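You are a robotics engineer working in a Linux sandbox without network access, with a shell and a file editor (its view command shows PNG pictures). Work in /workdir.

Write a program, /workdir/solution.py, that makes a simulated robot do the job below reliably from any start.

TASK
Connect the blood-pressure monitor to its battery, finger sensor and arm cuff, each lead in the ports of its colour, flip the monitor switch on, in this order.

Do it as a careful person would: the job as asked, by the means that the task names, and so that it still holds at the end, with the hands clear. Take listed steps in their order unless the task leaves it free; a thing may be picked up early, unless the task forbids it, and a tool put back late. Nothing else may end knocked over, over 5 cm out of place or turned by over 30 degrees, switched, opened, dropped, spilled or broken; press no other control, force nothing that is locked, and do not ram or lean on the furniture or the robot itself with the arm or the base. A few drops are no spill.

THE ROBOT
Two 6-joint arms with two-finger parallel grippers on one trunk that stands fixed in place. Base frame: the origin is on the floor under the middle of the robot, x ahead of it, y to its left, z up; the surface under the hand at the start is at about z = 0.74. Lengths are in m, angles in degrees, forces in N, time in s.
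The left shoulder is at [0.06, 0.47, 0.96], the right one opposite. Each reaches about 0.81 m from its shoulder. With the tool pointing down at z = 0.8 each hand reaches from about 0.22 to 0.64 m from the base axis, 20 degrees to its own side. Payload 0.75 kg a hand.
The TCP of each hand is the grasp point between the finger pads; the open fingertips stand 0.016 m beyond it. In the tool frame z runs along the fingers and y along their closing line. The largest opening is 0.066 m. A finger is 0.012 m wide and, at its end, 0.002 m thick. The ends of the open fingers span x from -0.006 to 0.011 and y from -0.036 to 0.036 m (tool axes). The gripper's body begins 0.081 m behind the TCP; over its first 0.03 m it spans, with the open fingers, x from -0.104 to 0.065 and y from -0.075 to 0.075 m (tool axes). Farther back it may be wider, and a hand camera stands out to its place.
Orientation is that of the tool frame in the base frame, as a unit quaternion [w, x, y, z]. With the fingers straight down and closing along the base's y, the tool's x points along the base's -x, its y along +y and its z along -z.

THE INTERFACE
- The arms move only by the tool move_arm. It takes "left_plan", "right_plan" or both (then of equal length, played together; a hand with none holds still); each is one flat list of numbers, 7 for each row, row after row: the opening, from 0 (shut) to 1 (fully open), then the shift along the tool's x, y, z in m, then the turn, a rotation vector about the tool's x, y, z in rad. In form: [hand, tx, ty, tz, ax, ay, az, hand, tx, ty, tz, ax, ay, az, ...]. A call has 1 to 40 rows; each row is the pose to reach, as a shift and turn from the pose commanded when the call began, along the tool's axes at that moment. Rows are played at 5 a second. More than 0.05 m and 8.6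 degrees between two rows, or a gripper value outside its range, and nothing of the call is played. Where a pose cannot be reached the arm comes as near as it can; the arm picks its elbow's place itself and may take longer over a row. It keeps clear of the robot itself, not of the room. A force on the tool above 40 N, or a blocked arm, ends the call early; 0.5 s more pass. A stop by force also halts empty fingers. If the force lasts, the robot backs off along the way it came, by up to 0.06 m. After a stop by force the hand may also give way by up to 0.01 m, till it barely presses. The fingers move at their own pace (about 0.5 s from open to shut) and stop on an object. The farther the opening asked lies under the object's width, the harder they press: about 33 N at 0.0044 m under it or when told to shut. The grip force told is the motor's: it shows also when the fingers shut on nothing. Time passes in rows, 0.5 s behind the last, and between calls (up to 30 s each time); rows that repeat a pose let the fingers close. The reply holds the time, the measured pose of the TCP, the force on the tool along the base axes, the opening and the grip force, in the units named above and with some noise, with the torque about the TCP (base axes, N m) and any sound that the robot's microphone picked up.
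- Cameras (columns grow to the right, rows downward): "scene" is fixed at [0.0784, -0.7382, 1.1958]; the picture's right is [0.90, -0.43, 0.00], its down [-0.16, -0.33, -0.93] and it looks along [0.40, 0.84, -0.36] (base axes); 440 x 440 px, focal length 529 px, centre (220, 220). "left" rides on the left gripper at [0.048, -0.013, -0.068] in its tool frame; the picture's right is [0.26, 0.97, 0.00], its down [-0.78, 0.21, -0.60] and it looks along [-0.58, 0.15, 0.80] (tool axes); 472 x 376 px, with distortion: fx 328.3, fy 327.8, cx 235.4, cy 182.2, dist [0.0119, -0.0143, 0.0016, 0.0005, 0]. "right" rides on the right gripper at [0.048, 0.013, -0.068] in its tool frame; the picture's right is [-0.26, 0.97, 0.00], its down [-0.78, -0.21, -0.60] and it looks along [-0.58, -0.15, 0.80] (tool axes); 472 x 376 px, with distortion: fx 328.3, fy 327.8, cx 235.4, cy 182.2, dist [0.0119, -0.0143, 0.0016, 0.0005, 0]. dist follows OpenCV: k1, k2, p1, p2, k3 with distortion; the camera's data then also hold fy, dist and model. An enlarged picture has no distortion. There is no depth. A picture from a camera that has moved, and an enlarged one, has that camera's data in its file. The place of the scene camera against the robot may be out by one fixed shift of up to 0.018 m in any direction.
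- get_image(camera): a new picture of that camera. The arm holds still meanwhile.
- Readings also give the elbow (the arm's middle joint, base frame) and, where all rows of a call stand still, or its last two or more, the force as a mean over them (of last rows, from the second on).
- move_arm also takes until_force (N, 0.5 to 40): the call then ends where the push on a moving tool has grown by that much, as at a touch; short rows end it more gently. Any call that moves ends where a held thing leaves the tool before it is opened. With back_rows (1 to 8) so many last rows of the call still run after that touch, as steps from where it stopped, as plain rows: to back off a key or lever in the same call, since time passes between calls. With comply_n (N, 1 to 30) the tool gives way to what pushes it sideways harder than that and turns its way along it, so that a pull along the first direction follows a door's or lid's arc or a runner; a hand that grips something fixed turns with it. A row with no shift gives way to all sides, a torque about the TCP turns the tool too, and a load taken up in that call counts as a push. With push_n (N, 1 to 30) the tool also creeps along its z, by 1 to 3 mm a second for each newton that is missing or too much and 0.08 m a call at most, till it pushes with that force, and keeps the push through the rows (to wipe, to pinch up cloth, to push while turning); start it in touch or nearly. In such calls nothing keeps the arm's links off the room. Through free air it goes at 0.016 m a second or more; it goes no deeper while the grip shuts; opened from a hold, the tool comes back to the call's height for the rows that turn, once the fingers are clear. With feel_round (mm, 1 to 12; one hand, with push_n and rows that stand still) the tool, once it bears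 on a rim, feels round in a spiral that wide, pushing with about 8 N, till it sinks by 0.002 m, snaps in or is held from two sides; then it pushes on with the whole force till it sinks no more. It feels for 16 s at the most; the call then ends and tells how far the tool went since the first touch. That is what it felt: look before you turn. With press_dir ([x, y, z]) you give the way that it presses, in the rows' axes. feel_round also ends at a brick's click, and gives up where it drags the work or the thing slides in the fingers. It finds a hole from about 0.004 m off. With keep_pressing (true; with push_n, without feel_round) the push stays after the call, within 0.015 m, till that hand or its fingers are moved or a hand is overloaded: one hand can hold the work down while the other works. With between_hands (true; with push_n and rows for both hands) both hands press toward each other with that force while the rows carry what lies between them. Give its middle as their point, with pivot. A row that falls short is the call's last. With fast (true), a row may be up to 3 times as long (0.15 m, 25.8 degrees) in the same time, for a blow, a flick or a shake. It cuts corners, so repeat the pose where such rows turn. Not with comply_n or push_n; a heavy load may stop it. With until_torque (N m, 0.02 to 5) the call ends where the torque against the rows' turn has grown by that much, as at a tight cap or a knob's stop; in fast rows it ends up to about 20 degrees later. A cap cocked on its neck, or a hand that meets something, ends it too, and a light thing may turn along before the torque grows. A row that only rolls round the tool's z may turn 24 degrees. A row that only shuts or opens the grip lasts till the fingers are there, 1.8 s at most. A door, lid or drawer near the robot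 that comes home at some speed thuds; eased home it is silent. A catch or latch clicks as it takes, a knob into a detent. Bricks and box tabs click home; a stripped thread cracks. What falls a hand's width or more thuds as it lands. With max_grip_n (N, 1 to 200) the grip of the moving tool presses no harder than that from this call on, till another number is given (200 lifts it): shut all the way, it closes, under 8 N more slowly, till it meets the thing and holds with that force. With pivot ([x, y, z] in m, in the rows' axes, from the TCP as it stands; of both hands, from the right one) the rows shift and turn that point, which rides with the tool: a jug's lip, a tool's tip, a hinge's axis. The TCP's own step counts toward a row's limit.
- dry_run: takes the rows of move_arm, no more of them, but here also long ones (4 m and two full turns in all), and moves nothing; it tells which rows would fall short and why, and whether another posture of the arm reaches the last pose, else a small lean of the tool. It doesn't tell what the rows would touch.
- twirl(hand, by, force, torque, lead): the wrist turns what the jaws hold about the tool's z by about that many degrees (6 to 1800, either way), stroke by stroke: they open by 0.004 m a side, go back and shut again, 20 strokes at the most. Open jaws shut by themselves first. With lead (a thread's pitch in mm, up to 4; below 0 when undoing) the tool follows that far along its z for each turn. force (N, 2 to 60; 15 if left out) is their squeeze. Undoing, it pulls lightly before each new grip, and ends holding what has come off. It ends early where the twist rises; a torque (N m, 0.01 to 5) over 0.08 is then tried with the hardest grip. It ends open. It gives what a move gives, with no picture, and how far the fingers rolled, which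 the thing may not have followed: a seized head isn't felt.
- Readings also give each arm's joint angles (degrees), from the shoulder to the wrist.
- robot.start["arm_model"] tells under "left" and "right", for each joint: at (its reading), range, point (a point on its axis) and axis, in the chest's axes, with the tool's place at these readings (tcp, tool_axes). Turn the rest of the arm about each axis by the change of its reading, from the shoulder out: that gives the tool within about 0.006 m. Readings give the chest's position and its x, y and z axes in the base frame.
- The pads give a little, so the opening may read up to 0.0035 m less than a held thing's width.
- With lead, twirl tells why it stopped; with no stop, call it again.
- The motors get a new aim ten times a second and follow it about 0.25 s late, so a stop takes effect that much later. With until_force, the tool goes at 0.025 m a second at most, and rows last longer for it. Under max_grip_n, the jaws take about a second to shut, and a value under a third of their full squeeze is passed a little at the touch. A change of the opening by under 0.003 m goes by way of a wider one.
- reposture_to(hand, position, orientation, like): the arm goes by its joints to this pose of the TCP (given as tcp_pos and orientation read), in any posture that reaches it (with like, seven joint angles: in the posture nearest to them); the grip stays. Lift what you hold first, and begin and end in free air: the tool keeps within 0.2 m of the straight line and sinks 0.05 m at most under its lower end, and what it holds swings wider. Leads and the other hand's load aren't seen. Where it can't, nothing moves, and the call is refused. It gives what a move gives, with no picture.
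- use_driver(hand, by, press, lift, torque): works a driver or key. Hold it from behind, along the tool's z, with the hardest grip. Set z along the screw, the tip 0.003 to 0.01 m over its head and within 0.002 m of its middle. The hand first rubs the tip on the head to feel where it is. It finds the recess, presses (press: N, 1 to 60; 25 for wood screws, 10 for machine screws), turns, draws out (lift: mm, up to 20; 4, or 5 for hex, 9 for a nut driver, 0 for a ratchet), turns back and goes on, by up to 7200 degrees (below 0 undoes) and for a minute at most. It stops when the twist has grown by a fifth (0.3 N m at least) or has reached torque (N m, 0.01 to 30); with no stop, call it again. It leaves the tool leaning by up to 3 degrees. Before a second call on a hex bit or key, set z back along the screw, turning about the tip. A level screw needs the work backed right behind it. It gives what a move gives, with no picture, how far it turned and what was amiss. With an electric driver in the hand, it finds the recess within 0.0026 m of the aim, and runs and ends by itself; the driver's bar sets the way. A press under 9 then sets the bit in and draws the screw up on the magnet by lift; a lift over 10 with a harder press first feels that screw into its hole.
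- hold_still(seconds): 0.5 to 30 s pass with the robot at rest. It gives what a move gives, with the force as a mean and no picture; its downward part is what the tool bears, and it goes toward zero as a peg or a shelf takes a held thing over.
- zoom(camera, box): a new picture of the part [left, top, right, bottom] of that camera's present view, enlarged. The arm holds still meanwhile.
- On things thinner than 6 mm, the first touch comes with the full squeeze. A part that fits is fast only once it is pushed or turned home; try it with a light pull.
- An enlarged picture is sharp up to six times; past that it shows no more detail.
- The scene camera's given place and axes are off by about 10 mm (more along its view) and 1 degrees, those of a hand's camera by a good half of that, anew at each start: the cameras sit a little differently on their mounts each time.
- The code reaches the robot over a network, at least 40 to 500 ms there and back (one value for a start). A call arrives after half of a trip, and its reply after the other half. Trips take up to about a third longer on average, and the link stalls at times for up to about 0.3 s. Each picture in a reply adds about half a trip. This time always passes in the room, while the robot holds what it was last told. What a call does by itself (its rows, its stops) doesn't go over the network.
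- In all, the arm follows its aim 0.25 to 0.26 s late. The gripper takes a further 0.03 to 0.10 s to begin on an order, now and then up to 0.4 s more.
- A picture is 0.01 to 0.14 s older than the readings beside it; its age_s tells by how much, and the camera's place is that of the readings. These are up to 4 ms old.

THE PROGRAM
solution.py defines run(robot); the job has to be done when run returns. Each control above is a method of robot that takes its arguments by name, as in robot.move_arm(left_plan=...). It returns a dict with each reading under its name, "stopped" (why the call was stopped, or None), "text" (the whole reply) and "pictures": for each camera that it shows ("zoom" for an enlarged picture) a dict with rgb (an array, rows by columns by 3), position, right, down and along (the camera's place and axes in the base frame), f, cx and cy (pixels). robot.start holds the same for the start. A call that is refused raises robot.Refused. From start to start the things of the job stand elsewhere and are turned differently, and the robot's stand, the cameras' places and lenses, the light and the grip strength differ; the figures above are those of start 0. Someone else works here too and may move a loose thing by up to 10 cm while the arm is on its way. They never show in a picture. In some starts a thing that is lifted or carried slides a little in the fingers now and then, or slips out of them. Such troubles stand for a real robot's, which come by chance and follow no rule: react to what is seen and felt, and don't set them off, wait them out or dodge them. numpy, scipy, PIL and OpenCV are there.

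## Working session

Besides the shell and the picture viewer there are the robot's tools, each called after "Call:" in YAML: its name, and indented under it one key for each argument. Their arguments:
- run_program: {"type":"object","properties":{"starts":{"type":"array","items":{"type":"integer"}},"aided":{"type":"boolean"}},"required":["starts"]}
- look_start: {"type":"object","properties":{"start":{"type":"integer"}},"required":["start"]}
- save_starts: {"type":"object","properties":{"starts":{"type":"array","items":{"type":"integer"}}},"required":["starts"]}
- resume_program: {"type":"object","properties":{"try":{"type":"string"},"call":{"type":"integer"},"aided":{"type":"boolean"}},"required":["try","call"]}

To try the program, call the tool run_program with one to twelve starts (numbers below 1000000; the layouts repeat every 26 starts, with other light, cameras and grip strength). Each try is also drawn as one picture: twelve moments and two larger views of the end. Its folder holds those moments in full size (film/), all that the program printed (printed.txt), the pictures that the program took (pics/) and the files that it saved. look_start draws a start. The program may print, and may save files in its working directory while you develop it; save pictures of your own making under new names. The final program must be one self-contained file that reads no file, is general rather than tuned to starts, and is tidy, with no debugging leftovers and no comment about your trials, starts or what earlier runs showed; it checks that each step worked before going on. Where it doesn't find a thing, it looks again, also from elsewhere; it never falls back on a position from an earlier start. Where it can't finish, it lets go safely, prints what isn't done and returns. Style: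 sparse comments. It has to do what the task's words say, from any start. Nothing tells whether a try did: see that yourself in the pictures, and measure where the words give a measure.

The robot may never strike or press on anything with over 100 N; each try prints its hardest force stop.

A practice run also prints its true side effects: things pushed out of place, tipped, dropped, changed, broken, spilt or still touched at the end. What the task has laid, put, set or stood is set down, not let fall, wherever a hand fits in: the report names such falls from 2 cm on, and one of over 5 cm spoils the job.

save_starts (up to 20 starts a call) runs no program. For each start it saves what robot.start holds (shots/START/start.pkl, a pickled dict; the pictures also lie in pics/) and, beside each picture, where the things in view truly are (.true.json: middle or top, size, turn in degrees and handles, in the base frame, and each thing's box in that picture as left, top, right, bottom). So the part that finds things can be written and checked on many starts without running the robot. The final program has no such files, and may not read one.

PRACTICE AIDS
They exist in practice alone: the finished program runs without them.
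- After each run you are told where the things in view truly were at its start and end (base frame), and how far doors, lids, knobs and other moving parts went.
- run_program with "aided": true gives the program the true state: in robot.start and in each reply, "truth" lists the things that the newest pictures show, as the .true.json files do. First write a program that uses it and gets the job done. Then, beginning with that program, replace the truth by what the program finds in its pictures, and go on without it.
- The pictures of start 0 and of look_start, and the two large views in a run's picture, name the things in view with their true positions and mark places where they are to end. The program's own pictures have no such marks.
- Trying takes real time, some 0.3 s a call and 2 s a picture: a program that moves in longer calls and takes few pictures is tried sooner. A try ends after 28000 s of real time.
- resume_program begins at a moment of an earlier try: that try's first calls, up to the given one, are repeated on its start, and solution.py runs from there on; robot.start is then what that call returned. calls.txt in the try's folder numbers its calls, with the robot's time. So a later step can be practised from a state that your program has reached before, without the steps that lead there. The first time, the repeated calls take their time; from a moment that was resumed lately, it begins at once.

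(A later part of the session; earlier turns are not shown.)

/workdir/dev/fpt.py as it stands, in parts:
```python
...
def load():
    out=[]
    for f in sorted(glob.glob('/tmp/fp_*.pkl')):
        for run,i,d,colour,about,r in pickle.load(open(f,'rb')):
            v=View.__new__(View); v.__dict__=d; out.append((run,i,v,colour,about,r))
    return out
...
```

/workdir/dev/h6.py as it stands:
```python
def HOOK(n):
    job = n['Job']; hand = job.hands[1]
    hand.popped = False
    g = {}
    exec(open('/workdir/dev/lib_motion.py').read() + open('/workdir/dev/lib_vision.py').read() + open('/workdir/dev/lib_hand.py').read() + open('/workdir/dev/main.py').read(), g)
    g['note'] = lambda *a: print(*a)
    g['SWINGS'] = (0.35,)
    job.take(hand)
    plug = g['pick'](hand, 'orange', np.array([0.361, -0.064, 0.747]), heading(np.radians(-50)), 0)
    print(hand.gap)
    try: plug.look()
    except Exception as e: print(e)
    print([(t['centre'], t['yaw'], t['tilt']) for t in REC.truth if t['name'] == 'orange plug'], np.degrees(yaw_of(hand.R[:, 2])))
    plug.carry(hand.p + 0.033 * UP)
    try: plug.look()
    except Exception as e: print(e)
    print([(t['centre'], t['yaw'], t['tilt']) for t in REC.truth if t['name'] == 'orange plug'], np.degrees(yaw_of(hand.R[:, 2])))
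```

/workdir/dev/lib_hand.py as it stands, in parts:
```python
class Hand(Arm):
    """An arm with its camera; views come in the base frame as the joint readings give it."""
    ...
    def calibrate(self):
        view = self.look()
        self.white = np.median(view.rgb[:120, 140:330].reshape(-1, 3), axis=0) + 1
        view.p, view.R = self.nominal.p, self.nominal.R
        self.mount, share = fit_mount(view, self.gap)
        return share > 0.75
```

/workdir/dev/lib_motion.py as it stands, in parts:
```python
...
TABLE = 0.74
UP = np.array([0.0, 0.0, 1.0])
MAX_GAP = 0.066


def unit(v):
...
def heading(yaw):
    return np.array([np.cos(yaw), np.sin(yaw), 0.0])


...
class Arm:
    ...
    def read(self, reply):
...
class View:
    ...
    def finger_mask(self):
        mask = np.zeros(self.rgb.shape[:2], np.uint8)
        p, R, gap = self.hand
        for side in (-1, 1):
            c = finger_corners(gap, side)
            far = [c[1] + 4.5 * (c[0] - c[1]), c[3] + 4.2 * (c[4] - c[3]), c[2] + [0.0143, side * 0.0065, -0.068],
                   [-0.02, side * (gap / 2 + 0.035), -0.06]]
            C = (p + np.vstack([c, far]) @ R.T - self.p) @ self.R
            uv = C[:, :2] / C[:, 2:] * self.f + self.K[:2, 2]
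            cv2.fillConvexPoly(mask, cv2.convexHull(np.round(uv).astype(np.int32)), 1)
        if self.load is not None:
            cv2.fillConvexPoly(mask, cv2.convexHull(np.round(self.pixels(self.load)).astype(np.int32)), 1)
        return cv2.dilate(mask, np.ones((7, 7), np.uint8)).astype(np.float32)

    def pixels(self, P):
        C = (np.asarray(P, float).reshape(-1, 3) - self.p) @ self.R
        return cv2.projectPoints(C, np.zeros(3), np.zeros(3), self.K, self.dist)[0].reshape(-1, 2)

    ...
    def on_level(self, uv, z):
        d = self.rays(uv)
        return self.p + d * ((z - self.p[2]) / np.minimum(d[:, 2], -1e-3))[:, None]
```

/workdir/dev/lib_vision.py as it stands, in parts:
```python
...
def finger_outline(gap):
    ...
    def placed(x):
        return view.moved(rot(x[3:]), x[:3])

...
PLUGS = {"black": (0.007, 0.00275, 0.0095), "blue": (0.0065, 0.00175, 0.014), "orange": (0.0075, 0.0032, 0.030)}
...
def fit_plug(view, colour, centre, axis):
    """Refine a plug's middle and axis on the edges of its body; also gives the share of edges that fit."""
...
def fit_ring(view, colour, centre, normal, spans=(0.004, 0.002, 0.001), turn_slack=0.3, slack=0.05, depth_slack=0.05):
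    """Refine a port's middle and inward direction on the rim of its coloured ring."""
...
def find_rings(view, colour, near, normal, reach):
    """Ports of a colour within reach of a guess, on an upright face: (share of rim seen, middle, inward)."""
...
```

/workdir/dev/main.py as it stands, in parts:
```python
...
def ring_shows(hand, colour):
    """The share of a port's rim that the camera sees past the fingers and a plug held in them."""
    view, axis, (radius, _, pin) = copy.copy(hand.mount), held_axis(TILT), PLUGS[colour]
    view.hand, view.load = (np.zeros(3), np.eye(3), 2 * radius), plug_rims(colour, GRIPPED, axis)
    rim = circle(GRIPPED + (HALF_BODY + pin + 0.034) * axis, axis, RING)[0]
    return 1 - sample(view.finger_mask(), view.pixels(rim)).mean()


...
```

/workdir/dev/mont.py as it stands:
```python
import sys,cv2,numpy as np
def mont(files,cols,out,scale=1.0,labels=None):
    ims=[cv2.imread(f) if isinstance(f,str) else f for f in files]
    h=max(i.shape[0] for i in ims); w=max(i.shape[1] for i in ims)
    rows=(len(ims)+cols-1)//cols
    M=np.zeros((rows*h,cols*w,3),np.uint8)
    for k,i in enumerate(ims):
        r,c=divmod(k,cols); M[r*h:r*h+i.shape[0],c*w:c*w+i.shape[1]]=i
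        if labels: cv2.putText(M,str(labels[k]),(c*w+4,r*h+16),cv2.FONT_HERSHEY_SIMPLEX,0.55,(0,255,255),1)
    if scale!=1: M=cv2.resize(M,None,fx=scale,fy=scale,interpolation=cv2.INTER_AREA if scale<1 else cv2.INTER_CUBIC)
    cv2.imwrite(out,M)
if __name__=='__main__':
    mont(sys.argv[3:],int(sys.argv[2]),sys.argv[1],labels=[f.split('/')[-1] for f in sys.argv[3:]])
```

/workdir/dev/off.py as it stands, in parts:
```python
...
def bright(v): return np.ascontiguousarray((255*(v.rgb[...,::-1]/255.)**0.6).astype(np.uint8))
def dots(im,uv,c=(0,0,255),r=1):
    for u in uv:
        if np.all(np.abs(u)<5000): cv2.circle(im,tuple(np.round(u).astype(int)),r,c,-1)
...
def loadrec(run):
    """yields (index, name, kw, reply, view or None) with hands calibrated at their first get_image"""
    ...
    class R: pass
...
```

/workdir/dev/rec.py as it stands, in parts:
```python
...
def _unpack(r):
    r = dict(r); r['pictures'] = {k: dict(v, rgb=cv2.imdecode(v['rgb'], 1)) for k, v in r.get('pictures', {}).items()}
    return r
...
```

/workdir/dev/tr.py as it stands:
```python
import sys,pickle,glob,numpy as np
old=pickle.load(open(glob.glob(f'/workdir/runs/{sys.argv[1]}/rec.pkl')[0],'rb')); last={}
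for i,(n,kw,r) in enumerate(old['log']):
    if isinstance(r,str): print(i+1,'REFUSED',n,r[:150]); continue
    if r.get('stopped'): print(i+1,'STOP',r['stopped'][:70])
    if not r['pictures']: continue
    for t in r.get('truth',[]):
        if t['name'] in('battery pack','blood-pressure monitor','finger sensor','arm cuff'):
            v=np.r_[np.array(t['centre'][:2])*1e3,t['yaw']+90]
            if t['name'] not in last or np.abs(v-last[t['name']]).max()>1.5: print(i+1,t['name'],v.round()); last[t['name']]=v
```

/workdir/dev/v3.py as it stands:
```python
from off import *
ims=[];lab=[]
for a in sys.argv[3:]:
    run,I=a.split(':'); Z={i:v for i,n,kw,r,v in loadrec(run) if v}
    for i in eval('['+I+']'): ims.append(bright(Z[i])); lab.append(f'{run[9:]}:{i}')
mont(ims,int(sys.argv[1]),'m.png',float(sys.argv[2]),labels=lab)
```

```bash
cd /workdir; sed -n 318,445p dev/lib_vision.py
```

```text
def fit_ring(view, colour, centre, normal, spans=(0.004, 0.002, 0.001), turn_slack=0.3, slack=0.05, depth_slack=0.05):
    """Refine a port's middle and inward direction on the rim of its coloured ring."""
    image, hidden = ring_tint(view, colour), covered(view, colour)
    centre0, normal0 = centre, normal
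    for span in spans:
        scale = view.f / np.linalg.norm(centre - view.p)
        points, tangents, away = circle(centre, normal, RING)
        uv, normals = outward(view, points, tangents, away)
        edges, steep = falling_edges(image, uv, normals, max(span * scale, 2))
        ok = inside(view, uv) & (sample(hidden, uv) < 0.5) & (steep > 0.02)
        if ok.sum() < 15:
            return centre, normal, 0.0
        rays, turns = view.rays(edges[ok]), np.array(across(normal))

        def misfit(x):
            c, n = centre + x[:3], rot(x[3:] @ turns) @ normal
            hits = view.p + rays * ((c - view.p) @ n / (rays @ n))[:, None]
            off = np.linalg.norm(hits - c, axis=1) - RING
            return np.r_[soften(off / max(0.00005, 0.25 / scale), span <= 0.001), (c - centre0) / slack,
                         (c - centre0) @ normal0 / depth_slack, turns @ (n - normal0) / [turn_slack, min(turn_slack, 0.03)]]

        fit = least_squares(misfit, np.zeros(5), x_scale=[1e-3] * 3 + [0.05] * 2, max_nfev=25)
        centre, normal = centre + fit.x[:3], rot(fit.x[3:] @ turns) @ normal
    return centre, normal, float((np.abs(fit.fun[:ok.sum()]) < soften(2.5, span <= 0.001)).sum() / len(ok))


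def find_rings(view, colour, near, normal, reach):
    """Ports of a colour within reach of a guess, on an upright face: (share of rim seen, middle, inward)."""
    side, top = across(normal)
    a, b = np.meshgrid(np.arange(-reach - 0.025, reach + 0.025, 0.001), np.arange(-0.09, 0.09, 0.001))
    wall = near + a[..., None] * side + b[..., None] * top
    uv = view.pixels(wall).reshape(*a.shape, 2)
    seen = (inside(view, uv, 0) & (sample(view.finger_mask(), uv) < 0.5)).astype(np.float32)
    flat = sample(ring_tint(view, colour), uv).astype(np.float32)
    x, y = np.meshgrid(np.arange(-26, 27), np.arange(-26, 27))
    d, peaks = np.hypot(x, y), []

    def mean(kernel):
        kernel = kernel.astype(np.float32) / kernel.sum()
        share = cv2.filter2D(seen, -1, kernel, borderType=cv2.BORDER_CONSTANT)
        return np.where(share > 0.45, cv2.filter2D(flat * seen, -1, kernel, borderType=cv2.BORDER_CONSTANT)
                        / np.maximum(share, 0.1), np.nan)

    sectors = [np.abs(wrap(np.arctan2(y, x) - k * np.pi / 3)) < np.pi / 6 for k in range(6)]
    for r in (11, 12.5, 14, 16, 18):
        steps = np.array([mean(s & (d > 0.55 * r) & (d < 0.9 * r)) - mean(s & (d > 1.1 * r) & (d < 1.35 * r))
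                          for s in sectors])
        known = np.isfinite(steps).sum(0)
        score = np.nansum(np.clip(steps, -0.4, 0.4), 0) / np.maximum(known, 5)
        for i, j in zip(*np.nonzero((score > 0.15) & (score == cv2.dilate(score, np.ones((15, 15)))))):
            peaks.append((score[i, j], view.p + (wall[i, j] - view.p) * RING / (r * 0.001)))
    found, tried = [], []
    for _, guess in sorted(peaks, key=lambda p: -p[0]):
        if len(tried) > 7 or any(np.linalg.norm(unit(guess - view.p) - t) < 0.015 for t in tried):
            continue
        tried.append(unit(guess - view.p))
        centre, inward, share = fit_ring(view, colour, guess, normal, turn_slack=0.15)
        rim = view.pixels(circle(centre, inward, 1.25 * RING)[0])
        around = np.median([sample(view.rgb[..., k].astype(np.float32), rim) for k in range(3)], axis=1) / view.white
        plain = np.ptp(around) < 0.3 * around.max() and abs(centre[2] - near[2]) < 0.065
        if share > 0.5 and plain and all(np.linalg.norm(centre - c) > 0.03 for _, c, _ in found):
            found.append((share - 2 * abs(centre[2] - near[2]), centre, inward))
    return sorted(found, key=lambda f: -f[0])


def refind_ring(view, colour, centre, normal, reach, **slacks):
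    ray = seek(view, ring_tint(view, colour), covered(view, colour), circle(centre, normal, RING, 60), centre, reach)
    return fit_ring(view, colour, view.p + ray * ((centre - view.p) @ normal) / (ray @ normal), normal, **slacks)


def ring_behind(view, colour, tip, axis, most):
    """How far behind a pin's tip its port's ring stands, and how clearly it shows there."""
    image, hidden = ring_tint(view, colour), covered(view, colour)
    depths, scores = np.arange(0, most, 0.0005), []
    for depth in depths:
        within, beyond = (view.pixels(circle(tip - depth * axis, axis, RING + d, 180)[0]) for d in (-0.0006, 0.0006))
        seen = inside(view, beyond) & (sample(hidden, beyond) + sample(hidden, within) < 0.5)
        scores.append(np.tanh((sample(image, within) - sample(image, beyond)) / 0.3)[seen].sum() / (seen.sum() + 5))
    scores = gaussian_filter1d(scores, 2, mode="nearest")
    return depths[scores.argmax()], scores.max()


ROCKER = np.array([0.0107, 0.016, 0.0036])


def blobs(mask):
    outlines = cv2.findContours(mask.astype(np.uint8), cv2.RETR_EXTERNAL, cv2.CHAIN_APPROX_NONE)[0]
    return [c[:, 0] for c in sorted(outlines, key=cv2.contourArea, reverse=True)]


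def find_rocker(view, height, yaw):
    """The green rocker: the middle of its top, its axes, and how far along it the "I" lies."""
    rgb = cv2.GaussianBlur(view.rgb.astype(np.float32), (0, 0), 0.7) / view.white
    green = (rgb[..., 1] - rgb[..., [0, 2]].max(2)) / (rgb[..., 1] + 0.1)
    fits = (fit_rocker(view, green > least, height, yaw) for least in (0.2, 0.24, 0.28, 0.16))
    return next((f for f in fits if f), None)


def fit_rocker(view, green, height, yaw):
    outlines = blobs(green)
    if not outlines:
        return None
    uv = outlines[0].astype(float)
    if len(uv) < 50 or not inside(view, uv).all():
        return None
    a = np.arange(36) * np.pi / 18
    ways = np.c_[np.cos(a), np.sin(a)]
    corners = np.array([[i, j, m] for i in (-1, 1) for j in (-1, 1) for m in (-1, 1)]) * (ROCKER - 0.0008)

    def axes(x):
        return rot(UP * x[3]) @ rot([x[4], x[5], 0])

    def misfit(x):
        extent = (view.pixels(x[:3] + corners @ axes(x).T) @ ways.T).max(0)
        off = (extent - (uv @ ways.T).max(0) - 0.5) * np.linalg.norm(x[:3] - view.p) / view.f + 0.0008
        return np.r_[off, 0.002 * x[5]]

    fit = least_squares(misfit, np.r_[view.on_level(uv.mean(0)[None], height)[0], yaw, 0, 0], x_scale=[1e-3] * 3 + [0.05] * 3)
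    if np.std(fit.fun) > 0.0005:
        return None
    R = axes(fit.x)
    top = fit.x[:3] + ROCKER[2] * R[:, 2]
    face = cv2.erode(cv2.fillConvexPoly(np.zeros(green.shape, np.uint8), cv2.convexHull(outlines[0]), 1), np.ones((5, 5)))
    marks = [(view.on_level(m, top[2]) - top) @ R[:, 1] for m in blobs(face & (view.rgb[..., 0] > view.white[0]))[:2]]
    return top, R, min(marks, key=np.ptp).mean() if len(marks) == 2 else None
```

```bash
cd /workdir/dev; python3 v3.py 3 1 039_start38:46,49,53 039_start49:511,513 039_start46:537; cat off.py | head -50
```

```text
import sys,pickle,glob,json,time
for f in ('lib_motion','lib_vision'): exec(open(f'/workdir/dev/{f}.py').read())
from mont import mont
np.set_printoptions(precision=2,suppress=True,linewidth=170)
def q2R(q):
    w,*v=unit(q); return rot(2*np.arctan2(np.linalg.norm(v),w)*unit(v))
def bright(v): return np.ascontiguousarray((255*(v.rgb[...,::-1]/255.)**0.6).astype(np.uint8))
def dots(im,uv,c=(0,0,255),r=1):
    for u in uv:
        if np.all(np.abs(u)<5000): cv2.circle(im,tuple(np.round(u).astype(int)),r,c,-1)
def startview(s,side):
    st=pickle.load(open(f'/workdir/shots/{s}/start.pkl','rb'))
    p,R,gap=np.array(st[side+'_tcp_pos']),q2R(st[side+'_orientation']),st[side+'_finger_gap']
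    v=View(st['pictures'][side]).moved(R.T,-R.T@p)
    m,q=fit_mount(v,gap); w=m.moved(R,p); w.hand=(p,R,gap)
    w.white=np.median(w.rgb[:100,140:330].reshape(-1,3),axis=0)
    return w,q,(m.p-v.p)*1e3
def truth(s):
    th={}
    for c in ['scene','left','right']:
        for t in json.load(open(f'/workdir/shots/{s}/pics/000_{c}.true.json'))['things']: th[(t['name'],tuple(t['centre']))]=t
    return list(th.values())
def loadlog(run):
    out=[]
    for tag,d,a in pickle.load(open(glob.glob(f'/workdir/runs/{run}*/log.pkl')[0],'rb')):
        v=View.__new__(View); v.__dict__=d; out.append((tag,v,a))
    return out
exec(open('/workdir/dev/lib_hand.py').read())
def run(robot): pass
exec(open('/workdir/dev/rec.py').read())
def loadrec(run):
    """yields (index, name, kw, reply, view or None) with hands calibrated at their first get_image"""
    old=pickle.load(open(glob.glob(f'/workdir/runs/{run}/rec.pkl')[0],'rb'))
    class R: pass
    rb=R(); rb.start=_unpack(old['start'])
    H={s:Hand(rb,s) for s in('left','right')}; done=set(); out=[]
    for i,(n,kw,r) in enumerate(old['log']):
        if isinstance(r,str): continue
        r=_unpack(r); v=None
        if n=='move_arm':
            for s,h in H.items():
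                h.read(r)
                if s+'_plan' in kw: h.opening=kw[s+'_plan'][-7]
        elif n in('get_image','zoom') and kw['camera']!='scene':
            h=H[kw['camera']]; pic=list(r['pictures'].values())[0]
            if h.side not in done:
                done.add(h.side); h.look=lambda h=h,pic=pic:h.placed(pic); h.calibrate()
            v=h.placed(pic); v.side=h.side; v.opening=h.opening
        out.append((i+1,n,kw,r,v))
    return out
```

View /workdir/dev/m.png

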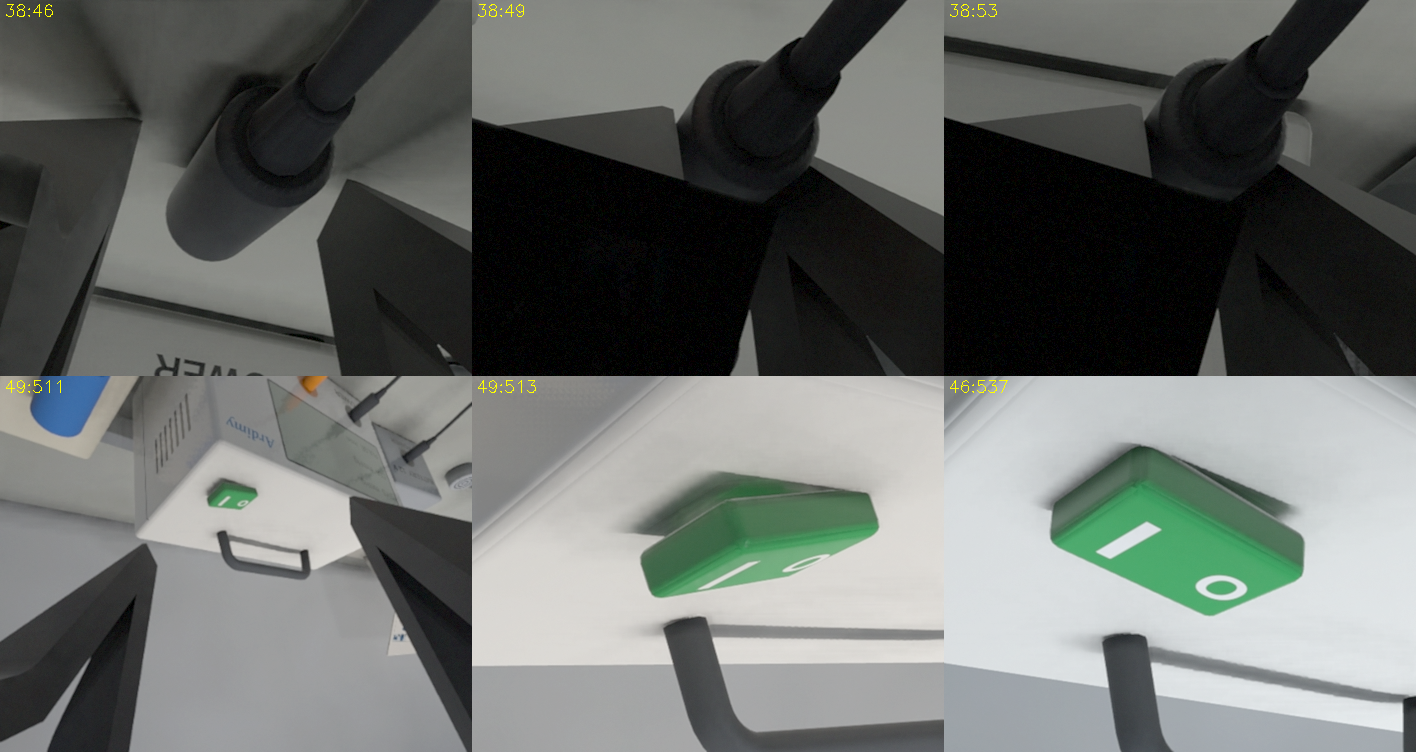

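```bash
cd /workdir; python3 - <<'EOF'
import glob,re
out=[]
for f in sorted(glob.glob('runs/0[23]*/notes.txt')):
    L=[l for l in open(f) if ' rocker (' in l]
    if L:
        v=[(float(re.findall(r'array\(\[(.*?)\]',l)[1].split(',')[1]), re.search(r'float64\((.*?)\)',l)) for l in L]
        out.append(f"{f.split('/')[1][:3]}_{f.split('/')[1][9:]}:{v[0][0]:.0f}/{v[-1][0]:.0f}/"+''.join('?' if not m else '-+'[float(m[1])>0] for _,m in v))
print(' '.join(out))
EOF
head -30 runs/039_start43/notes.txt | cut -c1-220; grep -E "FAILED|==|loose| black \(|port " runs/039_start43/notes.txt | sed -n 8,60p | cut -c1-200; cd dev; python3 tr.py 039_start43 | tail -22
```

```text
024_11:-10/9/-- 024_20:-5/14/------ 029_0:-8/10/--- 029_14:-15/4/--- 029_23:-9/10/--- 029_5:-7/12/--- 029_9:-11/8/--- 030_10:-10/9/--- 030_12:-11/8/--- 030_2:-13/6/-+- 030_4:-6/13/--- 030_6:-11/8/--- 031_0:-8/11/--- 031_15:-7/12/--- 031_16:-9/10/--- 031_18:-11/8/--- 032_13:-4/15/--- 032_19:-11/8/--- 032_21:-5/14/-- 032_22:-12/7/--- 033_25:-6/14/--- 033_27:-12/7/--- 033_31:-7/11/--- 033_33:-10/9/--- 034_24:-6/12/--- 034_29:-13/6/--- 034_34:-7/13/--- 034_35:-11/8/--- 034_37:-10/9/--- 034_40:-15/4/--- 038_40:-15/4/--- 039_26:-8/10/--- 039_28:-13/6/--- 039_30:-6/12/--- 039_32:-11/8/--- 039_36:-10/9/--- 039_41:-7/11/--- 039_42:-9/11/--- 039_44:-12/8/--- 039_46:-5/14/-- 039_49:-8/-8/+
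  9 mismatch [[525.   17.3 785. ]]
 18 black (0.58, [623, -92, 746])
 18 blue (0.99, [532, 20, 781]) (0.98, [540, -105, 775]) (0.98, [550, -95, 774])
 18 orange (0.99, [542, -256, 777])
 20 loose orange -0.0 ([457, 58, 747], -2) ([452, -2, 747], -3)
 20 stow [ 422.6 -256.7] [ 421.9 -162. ]
 22 loose -1 [ 380.  -157.3] ([455, -2, 747], -2)
 26 plugs ([451, 27, 746], -5) ([450, -34, 750], -11)
 28 plugs ([449, 27, 746], -4) ([444, -34, 749], -5)
 29 plug [-5.6  1.  84.9] [-40.8   6.5  39.7] 66 [ -7.3 -17.    3.6]
 32 plug [12.5  2.5 33.5] [-41.1   0.3  39.9] 62 [ -9.3 -16.6   6. ]
 35 plug [ 4.7  0.9 11.3] [-41.1  -0.2  39.9] 61 [-10.4 -18.4   7.9]
 35 lying [ 4.7  0.  11.3] 44.1 0
 36 move right [ 380.  -137.3  747. ] -28 [-14.8 -28.5   2.5]
 47 loose -1 [ 381.5 -141. ] ([378, -140, 747], -40)
 52 loose 1 [ 382.6 -256.7] ([460, 59, 747], 0) ([373, -134, 747], -36)
 56 plugs ([449, 24, 747], -2)
 58 plugs ([449, 23, 749], -1)
 60 plugs ([456, 24, 747], -2)
 61 plug [-11.6   4.   89.3] [-41.3  -0.1  39.7] 68 [ 8.1 22.2 -8.5]
 64 plug [11.7  2.9 31. ] [-40.9  -7.   39.5] 63 [-10.4 -19.3   7. ]
 68 plug [ 5.3  1.1 11.3] [-40.9  -6.7  39.6] 62 [3.2 4.2 4.9]
 68 lying [ 5.3  0.  11.3] 44.1 7
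 69 move right [ 352.6 -256.7  747. ] -39 [-16.  -32.2   1. ]
 80 loose 1 [ 380.4 -254.7] ([377, -150, 747], 0) ([352, -269, 747], -52)
 83 plugs ([378, -174, 754], -9)
 85 plugs ([370, -175, 751], -5)
 86 plug [-0.7  0.  79.3] [-41.5   4.1  39.2] 67 [ -4.5 -12.2   3.7]
 89 plug [13.4  0.9 34.4] [-41.8   0.3  39.2] 63 [-6.9 -9.4  6.7]
 92 plug [ 5.3  1.  10. ] [-41.   0.  40.] 63 [ -5.4 -12.   10.1]
112 black (0.58, [564, -50, 831]) (0.54, [614, -47, 787]) (0.52, [519, -169, 798]) (0.48, [570, -333, 807])
114 loose black 0.0
117 loose black 0.05
120 loose black -0.05
123 loose black 0.09
126 loose black -0.09
129 loose black 0.26
131 loose black 0.08
134 loose black -0.08
136 loose black -0.26
136 FAILED black plug not found
136 == black
138 loose black 0.0 ([383, 188, 747], 17)
141 loose black 0.05
144 loose black -0.05
147 loose black 0.09
150 loose black -0.09
152 loose black 0.26
154 loose black 0.08
157 loose black -0.08
159 loose black -0.26
180 == black
184 loose black 0.19
186 loose black 0.24
188 loose black 0.14
190 loose black 0.28
192 loose black 0.1
194 loose black 0.26
196 loose black 0.08
199 loose black -0.08
201 loose black -0.26
201 FAILED black plug not found
201 == black
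204 loose black 0.19
206 loose black 0.24
208 loose black 0.14
210 loose black 0.28
212 loose black 0.1
214 loose black 0.26
216 loose black 0.08
219 loose black -0.08
221 loose black -0.26
221 FAILED black plug not found
221 == black
224 loose black 0.19
226 loose black 0.24
228 loose black 0.14
230 loose black 0.28
232 loose black 0.1
234 loose black 0.26
236 loose black 0.08
239 loose black -0.08 ([404, 25, 747], -16)
241 loose black -0.26
3 arm cuff [ 581. -287.  -13.]
3 battery pack [558. 282.  -2.]
3 finger sensor [ 586. -126.   -3.]
3 blood-pressure monitor [588.  65.  -4.]
394 STOP stopped in row 11 (right hand): the force on the tool passed its limit
399 blood-pressure monitor [593.  69.  -4.]
399 finger sensor [ 593. -122.   -5.]
422 STOP stopped in row 11 (right hand): the force on the tool passed its limit
450 STOP stopped in row 11 (right hand): the force on the tool passed its limit
455 blood-pressure monitor [597.  72.  -2.]
455 finger sensor [ 597. -120.   -6.]
478 STOP stopped in row 11 (right hand): the force on the tool passed its limit
483 blood-pressure monitor [599.  75.  -1.]
507 STOP stopped in row 11 (right hand): the force on the tool passed its limit
```

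```bash
cd /workdir/dev; head -20 ../runs/039_start43/calls.txt | cut -c1-100; python3 - <<'EOF'
from off import *
Z=[(i,v) for i,n,kw,r,v in loadrec('039_start43') if v][:9]
for i,v in Z: print(i,v.side,v.white,(v.hand[1].T@(v.p-v.hand[0])*1e3))
mont([v.rgb[...,::-1].copy() for i,v in Z[:6]],3,'m.png',1,labels=[f'{i} {v.side}' for i,v in Z[:6]])
EOF
```

```text
1 1.8 s move_arm
2 3.3 s move_arm
3 3.5 s get_image
4 3.8 s get_image
5 6.5 s move_arm
6 6.6 s get_image
7 9.5 s move_arm
8 12.0 s move_arm
9 12.2 s get_image
10 15.4 s move_arm
11 15.6 s get_image
12 17.7 s move_arm
13 17.9 s get_image
14 20.1 s move_arm
15 22.2 s move_arm
16 22.3 s get_image
17 24.3 s move_arm
18 24.5 s get_image
19 35.0 s move_arm
20 35.1 s get_image
3 left [115. 121. 113.] [ 38.3  -10.6  -47.67]
4 right [ 97. 101.  96.] [ 48.36   9.61 -66.46]
6 left [115. 121. 113.] [ 38.3  -10.6  -47.67]
9 right [ 97. 101.  96.] [ 48.36   9.61 -66.46]
11 left [115. 121. 113.] [ 38.3  -10.6  -47.67]
13 left [115. 121. 113.] [ 38.3  -10.6  -47.67]
16 right [ 97. 101.  96.] [ 48.36   9.61 -66.46]
18 right [ 97. 101.  96.] [ 48.36   9.61 -66.46]
20 right [ 97. 101.  96.] [ 48.36   9.61 -66.46]
```

View /workdir/dev/m.png

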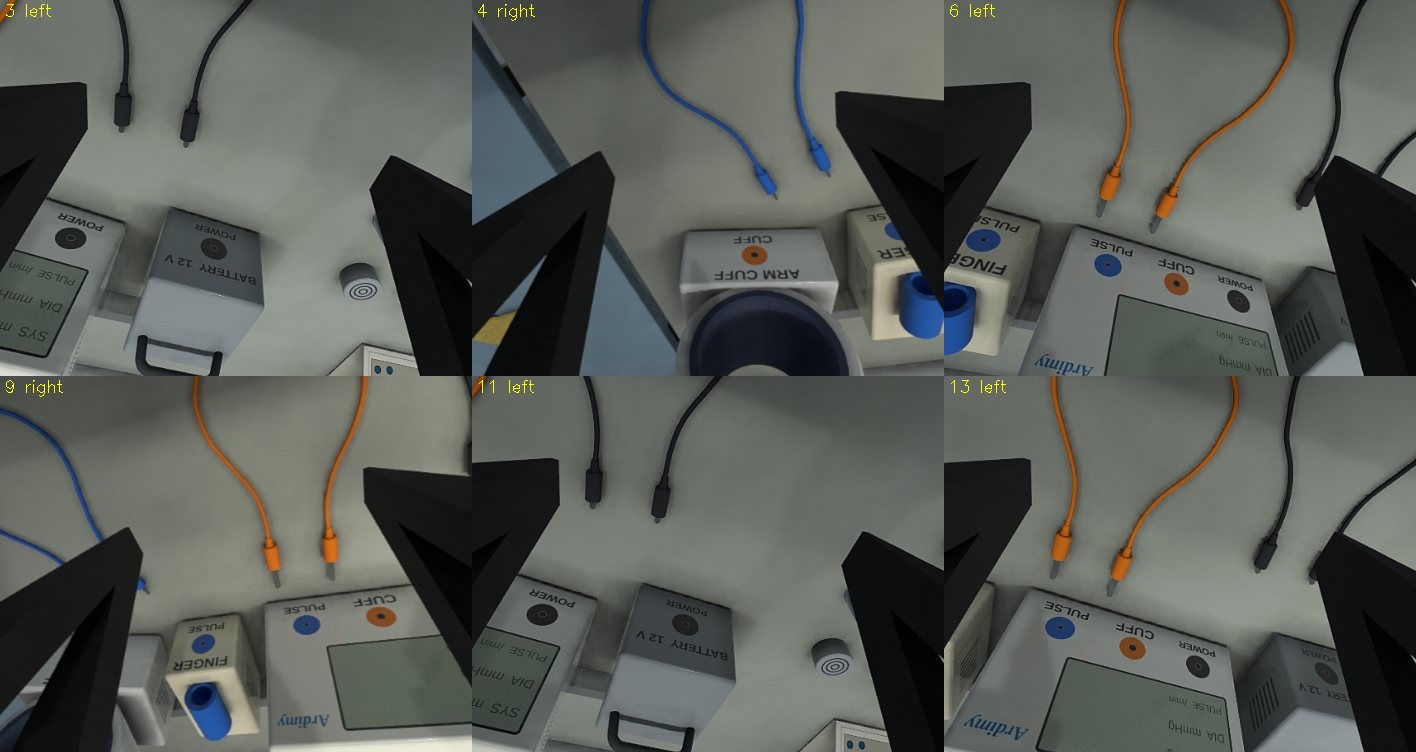

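```bash
cd /workdir/dev; python3 - <<'EOF'
from off import *
Z={i:v for i,n,kw,r,v in loadrec('039_start43') if v}
v=Z[3]; p,R,g=v.hand
im=bright(v); dots(im,v.pixels(p+finger_outline(g)[0]@R.T))
ims=[im]
for i in (11,13,6):
    v=Z[i]; print(i,v.p*1e3,v.f)
    for c,uvs in (('black',{11:[(122,110),(188,123)],13:[(322,177)],6:[(362,190)]}),):
        for uv in uvs[i]:
            g=v.on_level([uv],TABLE+.007)[0]; f=fit_plug(v,c,g,heading(0)); print('  plug',g*1e3,f[0]*1e3,f[2])
    for c,uv in {11:[('black',(70,238)),('black',(213,247))],13:[('blue',(116,251)),('orange',(188,272))],6:[('blue',(163,265))]}[i]:
        g=v.on_level([uv],.785)[0]; f=fit_ring(v,c,g,heading(0),turn_slack=.15); print('  ring',c,g*1e3,f[0]*1e3,f[2])
    print('  ',find_rings(v,'black',np.array([.52,.26,.785]),heading(0),.13))
mont(ims,1,'m.png',2)
EOF
python3 - <<'EOF'
import pickle,numpy as np
m=pickle.load(open('/workdir/dev/mounts.pkl','rb')); print(type(m), len(m)); print(m[:3] if isinstance(m,list) else list(m.items())[:3])
EOF
```

```text
11 [ 250.95  231.03 1018.7 ] 328.3
  plug [397.42 162.91 747.  ] [397.42 162.91 747.  ] 0.0
  plug [395.9  221.94 747.  ] [395.9  221.94 747.  ] 0.0
  ring black [534.28 126.32 785.  ] [534.28 126.32 785.  ] 0.0
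  ring black [512.28 271.38 785.  ] [512.28 271.38 785.  ] 0.0
   []
13 [ 251.59   28.01 1014.69] 328.3
  plug [416.25 162.   747.  ] [416.25 162.   747.  ] 0.0
  ring blue [532.18 -24.94 785.  ] [532.18 -24.94 785.  ] 0.0
  ring orange [547.78  52.39 785.  ] [547.78  52.39 785.  ] 0.0
   []
6 [ 250.98  -20.69 1014.26] 328.3
  plug [418.8  161.25 747.  ] [418.8  161.25 747.  ] 0.0
  ring blue [538.78 -22.44 785.  ] [538.78 -22.44 785.  ] 0.0
   []
<class 'list'> 52
[(0, 'left', array([ 46.50849002, -11.57285571, -71.81651771]), 0.9333333333333333), (0, 'right', array([ 42.71312526,   7.75627868, -59.74863302]), 0.9833333333333333), (1, 'left', array([ 43.51017398, -12.88260864, -69.36965103]), 0.9666666666666667)]
```

View /workdir/dev/m.png

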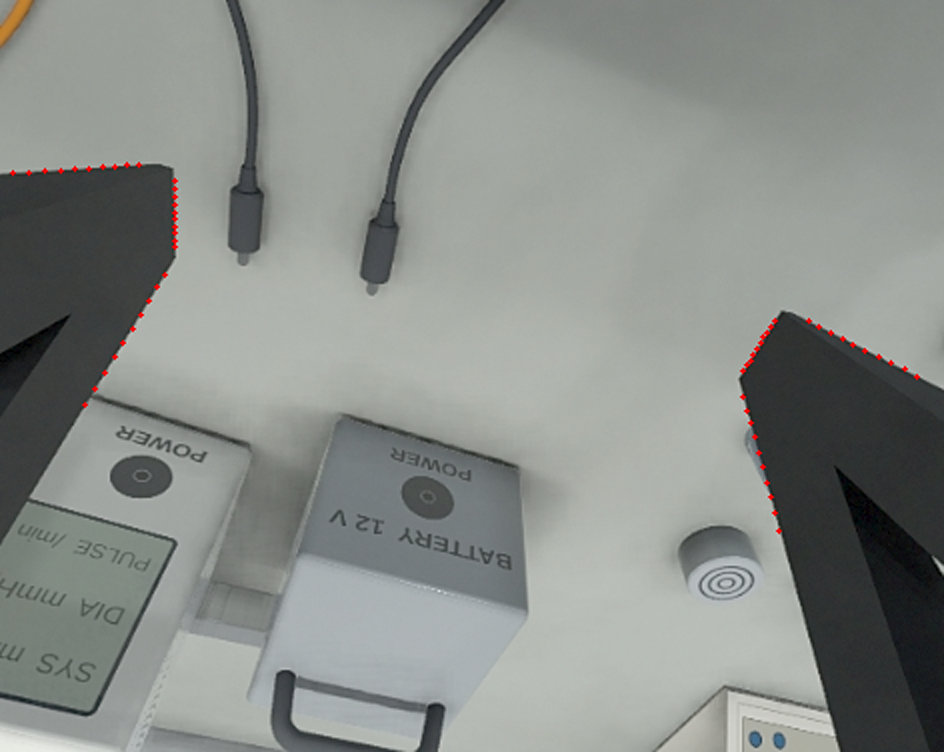

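```bash
cd /workdir/dev; python3 - <<'EOF'
s=open('lib_motion.py').read()
s=s.replace('''            C = (p + np.vstack([c, far]) @ R.T - self.p) @ self.R
            uv =''','''            C = (p + np.vstack([c, far]) @ R.T - self.p) @ self.R
            ahead = C[:, 2] > NEAR
            C = np.vstack([C[ahead]] + [a + (b - a) * (a[2] - NEAR) / (a[2] - b[2]) for a in C[ahead] for b in C[~ahead]])
            uv =''')
s=s.replace("MAX_GAP = 0.066\n","MAX_GAP = 0.066\nNEAR = 0.005\n")
open('lib_motion.py','w').write(s)
EOF
cat > m1.py <<'EOF'
from off import *
import re
rows=[]
for run in sorted(glob.glob('/workdir/runs/03[0-49]_*')):
    run=run.split('/')[-1]
    old=pickle.load(open(f'/workdir/runs/{run}/rec.pkl','rb'))
    class R: pass
    rb=R(); rb.start=_unpack(old['start']); done=set()
    for n,kw,r in old['log'][:12]:
        if n=='get_image' and kw['camera'] not in done:
            done.add(kw['camera']); h=Hand(rb,kw['camera']); pic=_unpack(r)['pictures'][h.side]
            h.look=lambda:h.placed(pic); h.calibrate()
            rows.append((run,h.side,(h.mount.p-h.nominal.p)*1e3*[1,h.sign,1],(h.mount.p-h.nominal.p)@h.nominal.R*1e3,[round(ring_shows(h,c),2) for c in PLUGS] if 'ring_shows' in globals() else 0))
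pickle.dump(rows,open('mounts2.pkl','wb'))
A=np.array([r[3] for r in rows]); print(len(A),A.std(0),A.min(0),A.max(0))
for r in rows:
    if np.linalg.norm(r[2])>13 or '38' in r[0]: print(*r)
EOF
python3 m1.py
```

```text
Traceback (most recent call last):
  File "/workdir/dev/m1.py", line 8, in <module>
    rb=R(); rb.start=_unpack(old['start']); done=set()
                     ^^^^^^^
NameError: name '_unpack' is not defined
```

```bash
cd /workdir/dev; sed -i 's/^from off import \*/from off import *\nfrom off import _unpack/' m1.py; python3 m1.py
```

```text
80 [4.13 3.78 6.72] [-10.65  -6.86 -17.75] [10.74 12.02 22.35]
030_start10 left [  8.45  -1.97 -15.67] [  0.3    2.39 -17.75] 0
033_start29 right [-10.26  10.16  -3.3 ] [-7.19 12.02  4.81] 0
034_start29 right [-10.26  10.02  -3.29] [-7.06 11.98  4.8 ] 0
039_start36 left [ -1.11  -3.77 -12.5 ] [-3.91  7.57 -9.95] 0
039_start38 left [-14.36  -7.22   1.8 ] [-10.65   8.59   8.62] 0
039_start38 right [ 5.97 -1.06 -6.75] [-0.51 -0.83 -9.02] 0
039_start43 left [-9.46  1.91 20.69] [-0.58 -4.61 22.35] 0
039_start49 right [12.35  1.   -6.89] [ -4.13  -5.27 -12.5 ] 0
```

```bash
cd /workdir; awk '$1>=415 && $1<=462' runs/039_start28/notes.txt | grep -v -E "track|feed" | cut -c1-130; awk '$1>=495 && $1<=513' runs/039_start28/notes.txt | grep -v -E "track|feed" | cut -c1-130; echo 36; awk '$1>=92 && $1<=110' runs/039_start36/notes.txt | grep -v -E "track|feed" | cut -c1-130; echo 41; awk '$1>=425 && $1<=440' runs/039_start41/notes.txt | grep -v -E "track|feed" | cut -c1-130; echo 44;  awk '$1>=150 && $1<=170' runs/039_start44/notes.txt | grep -v -E "track|feed" | cut -c1-130; echo 26; awk '$1>=85 && $1<=100' runs/039_start26/notes.txt | grep -v -E "track|feed" | cut -c1-130; cd dev; python3 tr.py 039_start28 | tail -14 | cut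 -c1-80
```

```text
424   push 2 8.5 [-0.   0.2 -0.1] [-10.5  14.7   4.2] 
425   push 5 10.7 [-0.   0.1 -0.5] [-10.1   4.8   5.4] 
426   push 5 13.5 [-0.   0.1 -0.5] [-18.1  14.9   7.2] 
427   push 5 16.8 [-0.   0.3 -0.4] [-17.9  15.    6.2] 
428   push 5 17.7 [-0.  -0.1 -0.7] [-28.2  23.5  11.5] 
429   push 6 17.9 [-0.  -0.1 -0.7] [-23.6  18.6   9.6] 
430   push 9 18.0 [-0.  -0.3 -0.7] [-21.8  12.    8.7] 
431   push 11 18.2 [-0.  -0.4 -0.7] [-29.2  18.1   9.9] 
432   push 14 18.7 [-0.  -0.2 -0.7] [-30.4  19.2   9. ] 
433   push 16 19.6 [-0.  -0.2 -0.6] [-31.9  17.8   6.9] 
435 held [  4.8   0.2 -10.4] 43.6 53 0.0 13.3
435   SLID 18.5 0.88 0.0
436 held [  4.7   0.2 -10.4] 43.6 54 0.0 13.3
436   straighten 1.2
438 held [  4.6   0.2 -10.4] 43.6 52 0.0 13.3
438   straighten 0.0
439   push 5 19.1 [ 0.  -0.5 -0.3] [-27.6  23.2  11.5] 
440   push 8 19.0 [-0.  -0.1 -0.7] [-4.5  5.6  1.3] 
441   push 10 19.3 [-0.  -0.7 -0.9] [-29.9  23.1  10.1] 
442   push 12 19.2 [-0.  -0.1 -1. ] [-6.3  8.2  2.1] 
443   push 15 21.2 [ 0.  -1.4 -1.5] [-28.8  13.   10.5] 
444   push 15 21.8 [-0.  -0.9 -1.3] [-4.3  5.9  0.7] 
445   push 17 22.3 [ 0.  -1.7 -1.9] [-31.4  16.9   9.3] 
447 held [  4.8   0.2 -10.3] 41.5 51 0.0 13.4
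447   SLID 17.5 0.82 3.5
448 held [  4.7   0.2 -10.3] 41.5 50 0.0 13.4
448   straighten 1.6
450 held [  4.9   0.2 -10.3] 41.1 50 0.0 13.4
450   straighten 0.3
451   push 5 19.1 [ 0.1 -1.9  0.1] [-23.5  17.   12.2] 
452   push 7 19.3 [ 0.1 -1.4 -0.5] [ 0.9 -1.5  3.6] 
453   push 9 19.8 [ 0.1 -1.9 -0.9] [-29.8  22.7   9.2] 
454   push 12 20.1 [ 0.1 -1.9 -0.8] [-28.3  18.6   8.4] 
455   push 14 20.8 [ 0.  -1.3 -1. ] [ 0.9 -0.4  1.6] 
456   push 16 22.2 [ 0.  -1.3 -1.1] [-6.3  7.6  3. ] 
457   push 16 24.3 [ 0.  -1.4 -0.9] [-3.9  5.5  1.4] 
458   push 16 25.7 [ 0.  -1.6 -1.1] [ 2.2 -0.7  1.2] 
459   push 17 26.9 [ 0.1 -2.1 -1.2] [-28.5  13.2   7.7] 
460   push 18 29.7 [ 0.  -1.3 -0.9] [ 1.7 -0.4  0.9] 
461   push 18 33.0 [ 0.  -1.2 -0.9] [ 5.9 -6.3  0. ] heard: snap
495 plug [ 4.2  0.3 12.1] [-45.1   1.6  35.3] 58 [-2.2 -1.1  5.1]
495 lying [ 4.2  0.  12.1] 38.0 0
500 held [  5.4  -0.1 -11.6] 37.9 52 0.0 13.9
502 held [  5.5  -0.1 -11.6] 37.7 48 0.0 13.8
505 held [  5.4  -0.1 -11.4] 37.0 47 0.0 13.8
507 held [  5.4  -0.1 -11.7] 36.9 46 0.0 13.5
507 aim -33.1 [-0.   0.2  0.9] over 18
507 MISS orange
513 FAILED orange plug slid in the fingers
513 == orange
36
 94 plug [ 8.  -3.7 32.1] [-39.5   0.2  41.5] 66 [-8.2  8.2  6.7]
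 98 plug [ 4.6 -0.9  9.9] [-40.8  -0.2  40.3] 62 [-6.1  6.6  5.9]
 98 lying [ 4.6 -0.   9.9] 44.6 0
101 held [  3.7   0.2 -10.9] 44.1 47 0.0 12.6
103 held [  3.7   0.1 -11.7] 32.5 41 0.0 12.6
103 MISS black
110 FAILED black plug slid in the fingers
110 == black
41
427 plug [ 4.5  0.7 10.7] [-40.8   0.   40.2] 64 [-11.1 -22.4  10.4]
427 lying [ 4.5  0.  10.7] 44.5 0
432 held [-2.6  0.4 -9.9] 32.3 27 0.0 13.7
440 FAILED orange plug not clear in the fingers
440 == orange
44
154   push 2 5.0 [ 0.  -0.5 -3. ] [-11.8   8.1   6.7] 
155   push 4 5.2 [ 0.  -0.5 -3.4] [-11.8   5.8   4.7] 
156   push 7 5.5 [ 0.  -0.4 -4. ] [-18.6  11.8   7.2] 
157   push 5 5.7 [ 0.  -0.4 -4.6] [-14.6   9.4   8.6] 
158   push 8 5.9 [ 0.  -0.4 -5. ] [-15.1   6.5   5.8] 
159   push 10 6.0 [ 0.  -0.2 -5.1] [-15.5   3.5   5.3] 
160   push 12 6.2 [ 0.  -0.1 -5.3] [-19.    7.    4.8] 
161   push 15 6.6 [ 0.   0.4 -5.8] [-22.7   7.7   6.1] 
163 held [  7.2   1.  -19.2] 19.2 22 0.0 12.6
163 MISS black
170 FAILED black plug not clear in the fingers
170 == black
26
 87 port [536.2 136.  788.1] [57.3 -0.2  1.6] 1.0
 89 plugs ([397, 150, 748], 35) ([352, 187, 752], 44)
 90 plug [-16.6 -26.   98.5] [-41.   -0.9  40. ] 71 [-3.5 15.8  4.7]
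 93 plug [15.6  1.9 31.2] [-40.6  -0.1  40.4] 66 [-6.7 11.7  6.5]
 96 plug [ 5.   0.6 11.5] [-40.5  -0.2  40.5] 65 [-9.1 15.3 10.5]
 96 lying [ 5.   0.  11.5] 45.0 0
100 FAILED black plug not gripped cleanly
100 == black
3 battery pack [580. 280.  10.]
3 blood-pressure monitor [585.  65.   1.]
440 STOP stopped in row 2 (left hand): the force on the tool passed its limit a
442 STOP stopped in row 2 (left hand): the force on the tool passed its limit a
444 STOP stopped in row 2 (left hand): the force on the tool passed its limit a
447 blood-pressure monitor [587.  64.   1.]
452 STOP stopped in row 2 (left hand): the force on the tool passed its limit a
455 STOP stopped in row 2 (left hand): the force on the tool passed its limit a
456 STOP stopped in row 2 (left hand): the force on the tool passed its limit a
457 STOP stopped in row 2 (left hand): the force on the tool passed its limit a
458 STOP stopped in row 2 (left hand): the force on the tool passed its limit a
460 STOP stopped in row 2 (left hand): the force on the tool passed its limit a
461 STOP stopped in row 2 (left hand): the force on the tool passed its limit a
470 blood-pressure monitor [589.  64.   2.]
```

```bash
cd /workdir; awk '$1>=128 && $1<=154' runs/039_start44/notes.txt | cut -c1-120; cd dev; python3 ins.py 039_start44 | cut -c1-150; python3 v3.py 4 0.75 039_start44:134,141,146,163 039_start26:96,100 039_start41:427,432
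```

```text
129 held [  5.8   0.2 -12.8] 43.6 41 0.0 12.4
129 track [ 0.  -0.5 -0.1] 0.21 [ 0.1 -2.2  0.2]
129 aim -19.6 [-0.  0.  0.] over 1
129   feed -19.6 [-0.  0.  0.] 0.0 [-9.   9.3  6.4]
130   feed -16.6 [-0.  0. -0.] 0.0 [-9.5 10.4  4.9]
131   feed -13.7 [ 0.  -0.1 -0. ] 0.1 [-9.5  9.9  7.4]
132   feed -10.8 [-0.   0.2 -1.4] 0.0 [-10.2   9.6   5. ]
134 held [  5.8   0.2 -12.8] 43.6 40 0.0 12.4
134 track [ 0.  -0.4  0. ] 0.22 [ 0.1 -2.2 -0. ]
134   feed -9.7 [-0.   0.4 -1.1] 1.0 [-9.8  8.   5.4]
135   feed -6.6 [ 0.  -0.1  0.9] 0.0 [-9.7 10.8  5.7]
136   feed -5.3 [-0.1  1.3  1.2] 0.0 [-7.4  6.5  6.2]
138 held [  5.9   0.3 -12.8] 43.6 38 0.0 12.4
138 track [ 0.  -0.4  0.1] 0.0 [ 0.1 -2.2 -0.3]
138   feed -3.1 [-0.   0.3  0.9] 0.0 [-9.2  9.4  5.9]
139   feed -3.2 [-0.   0.4 -0.2] 0.9 [-9.4  9.   5.2]
140   feed -2.8 [-0.   0.3 -0.2] 1.2 [-9.7  8.3  6.2]
141   feed -2.3 [ 0.  -0.2 -0.3] 1.3 [-9.2  8.2  7.2]
143 held [  6.    0.3 -12.8] 43.6 38 0.0 12.4
143 track [ 0.  -0.5  0.3] 0.0 [ 0.1 -2.2 -0.3]
143   feed -0.7 [ 0.  -0.3 -0.1] 0.4 [-9.8  8.5  5.7]
144   feed -0.4 [ 0.  -0.2 -0.3] 0.8 [-9.7  8.   6.5]
145   feed 0.6 [-0.   0.2 -0.3] 0.5 [-10.8   7.9   6.3]
146   feed 0.9 [-0.   0.1 -0.2] 0.9 [-11.3   9.8   7. ]
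147   feed 1.1 [-0.   0.1 -0.1] 1.4 [-10.8  10.5   5.8]
148   feed 2.6 [ 0.  -0.5 -0.3] 0.5 [-10.7  10.2   5.3]
149   feed 3.2 [ 0.  -0.3 -0.4] 0.6 [-9.2  4.7  5.7]
150   feed 3.3 [ 0.  -0.3 -0.5] 1.2 [-12.9  10.5   6.3]
151   feed 3.5 [ 0.  -0.4 -1. ] 1.7 [-13.3  11.4   7.1]
152   feed 3.9 [ 0.  -0.4 -1.2] 1.8 [-15.1  10.7   6.2]
153   feed 4.8 [ 0.  -0.6 -1.3] 1.4 [-7.7  0.6  6. ]
154   push 2 5.0 [ 0.  -0.5 -3. ] [-11.8   8.1   6.7] 
start44   74 l black  batter depth  -1.6 side -0.5 up  0.4 dyaw   0 tilt   1 cz  0 | read  -0.9 [-0.2  1.1  0.2] 0 ok   F 6 0.0 42.2
start44  143 l black  blood- depth   0.0 side -0.0 up  0.4 dyaw   0 tilt   1 cz  0 | read  -0.7 [ 0.  -0.3 -0.1] 0 MISS F 15 0.0 19.2
start44  221 l black  blood- depth   0.0 side -1.0 up  0.4 dyaw   0 tilt   1 cz  0 | read  -0.6 [ 0.  -0.7  0.2] 0 ok   F 10 0.0 42.0
start44  316 r blue   blood- depth -50.0 side  0.4 up -1.0 dyaw   3 tilt   0 cz -1 | read 316 MISS blue            MISS F 0 0.0 41.3
start44  338 r blue   blood- depth   1.0 side -0.0 up -0.5 dyaw   0 tilt  -1 cz  0 | read  -0.6 [ 0.  -0.3  0. ] 0 ok   F 12 0.0 40.6
start44  410 r blue   finger depth  -1.0 side  0.0 up  0.0 dyaw   0 tilt   0 cz  0 | read  -1.0 [-0.1  0.9  0.1] 0 ok   F 15 0.0 43.5
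start44  487 l orange blood- depth   0.0 side  0.0 up  1.0 dyaw   0 tilt   0 cz  1 | read  -0.9 [ 0.  -0.1  0.9] 0 ok   F 15 0.0 42.8
start44  567 r orange arm cu depth  -0.2 side -0.3 up  0.0 dyaw   1 tilt   0 cz  0 | read  -1.5 [ 0.   0.  -0.2] 0 ok   F 12 0.0 45.8Traceback (most recent call last):
  File "/workdir/dev/v3.py", line 5, in <module>
    for i in eval('['+I+']'): ims.append(bright(Z[i])); lab.append(f'{run[9:]}:{i}')
                                                ~^^^
KeyError: 141
```

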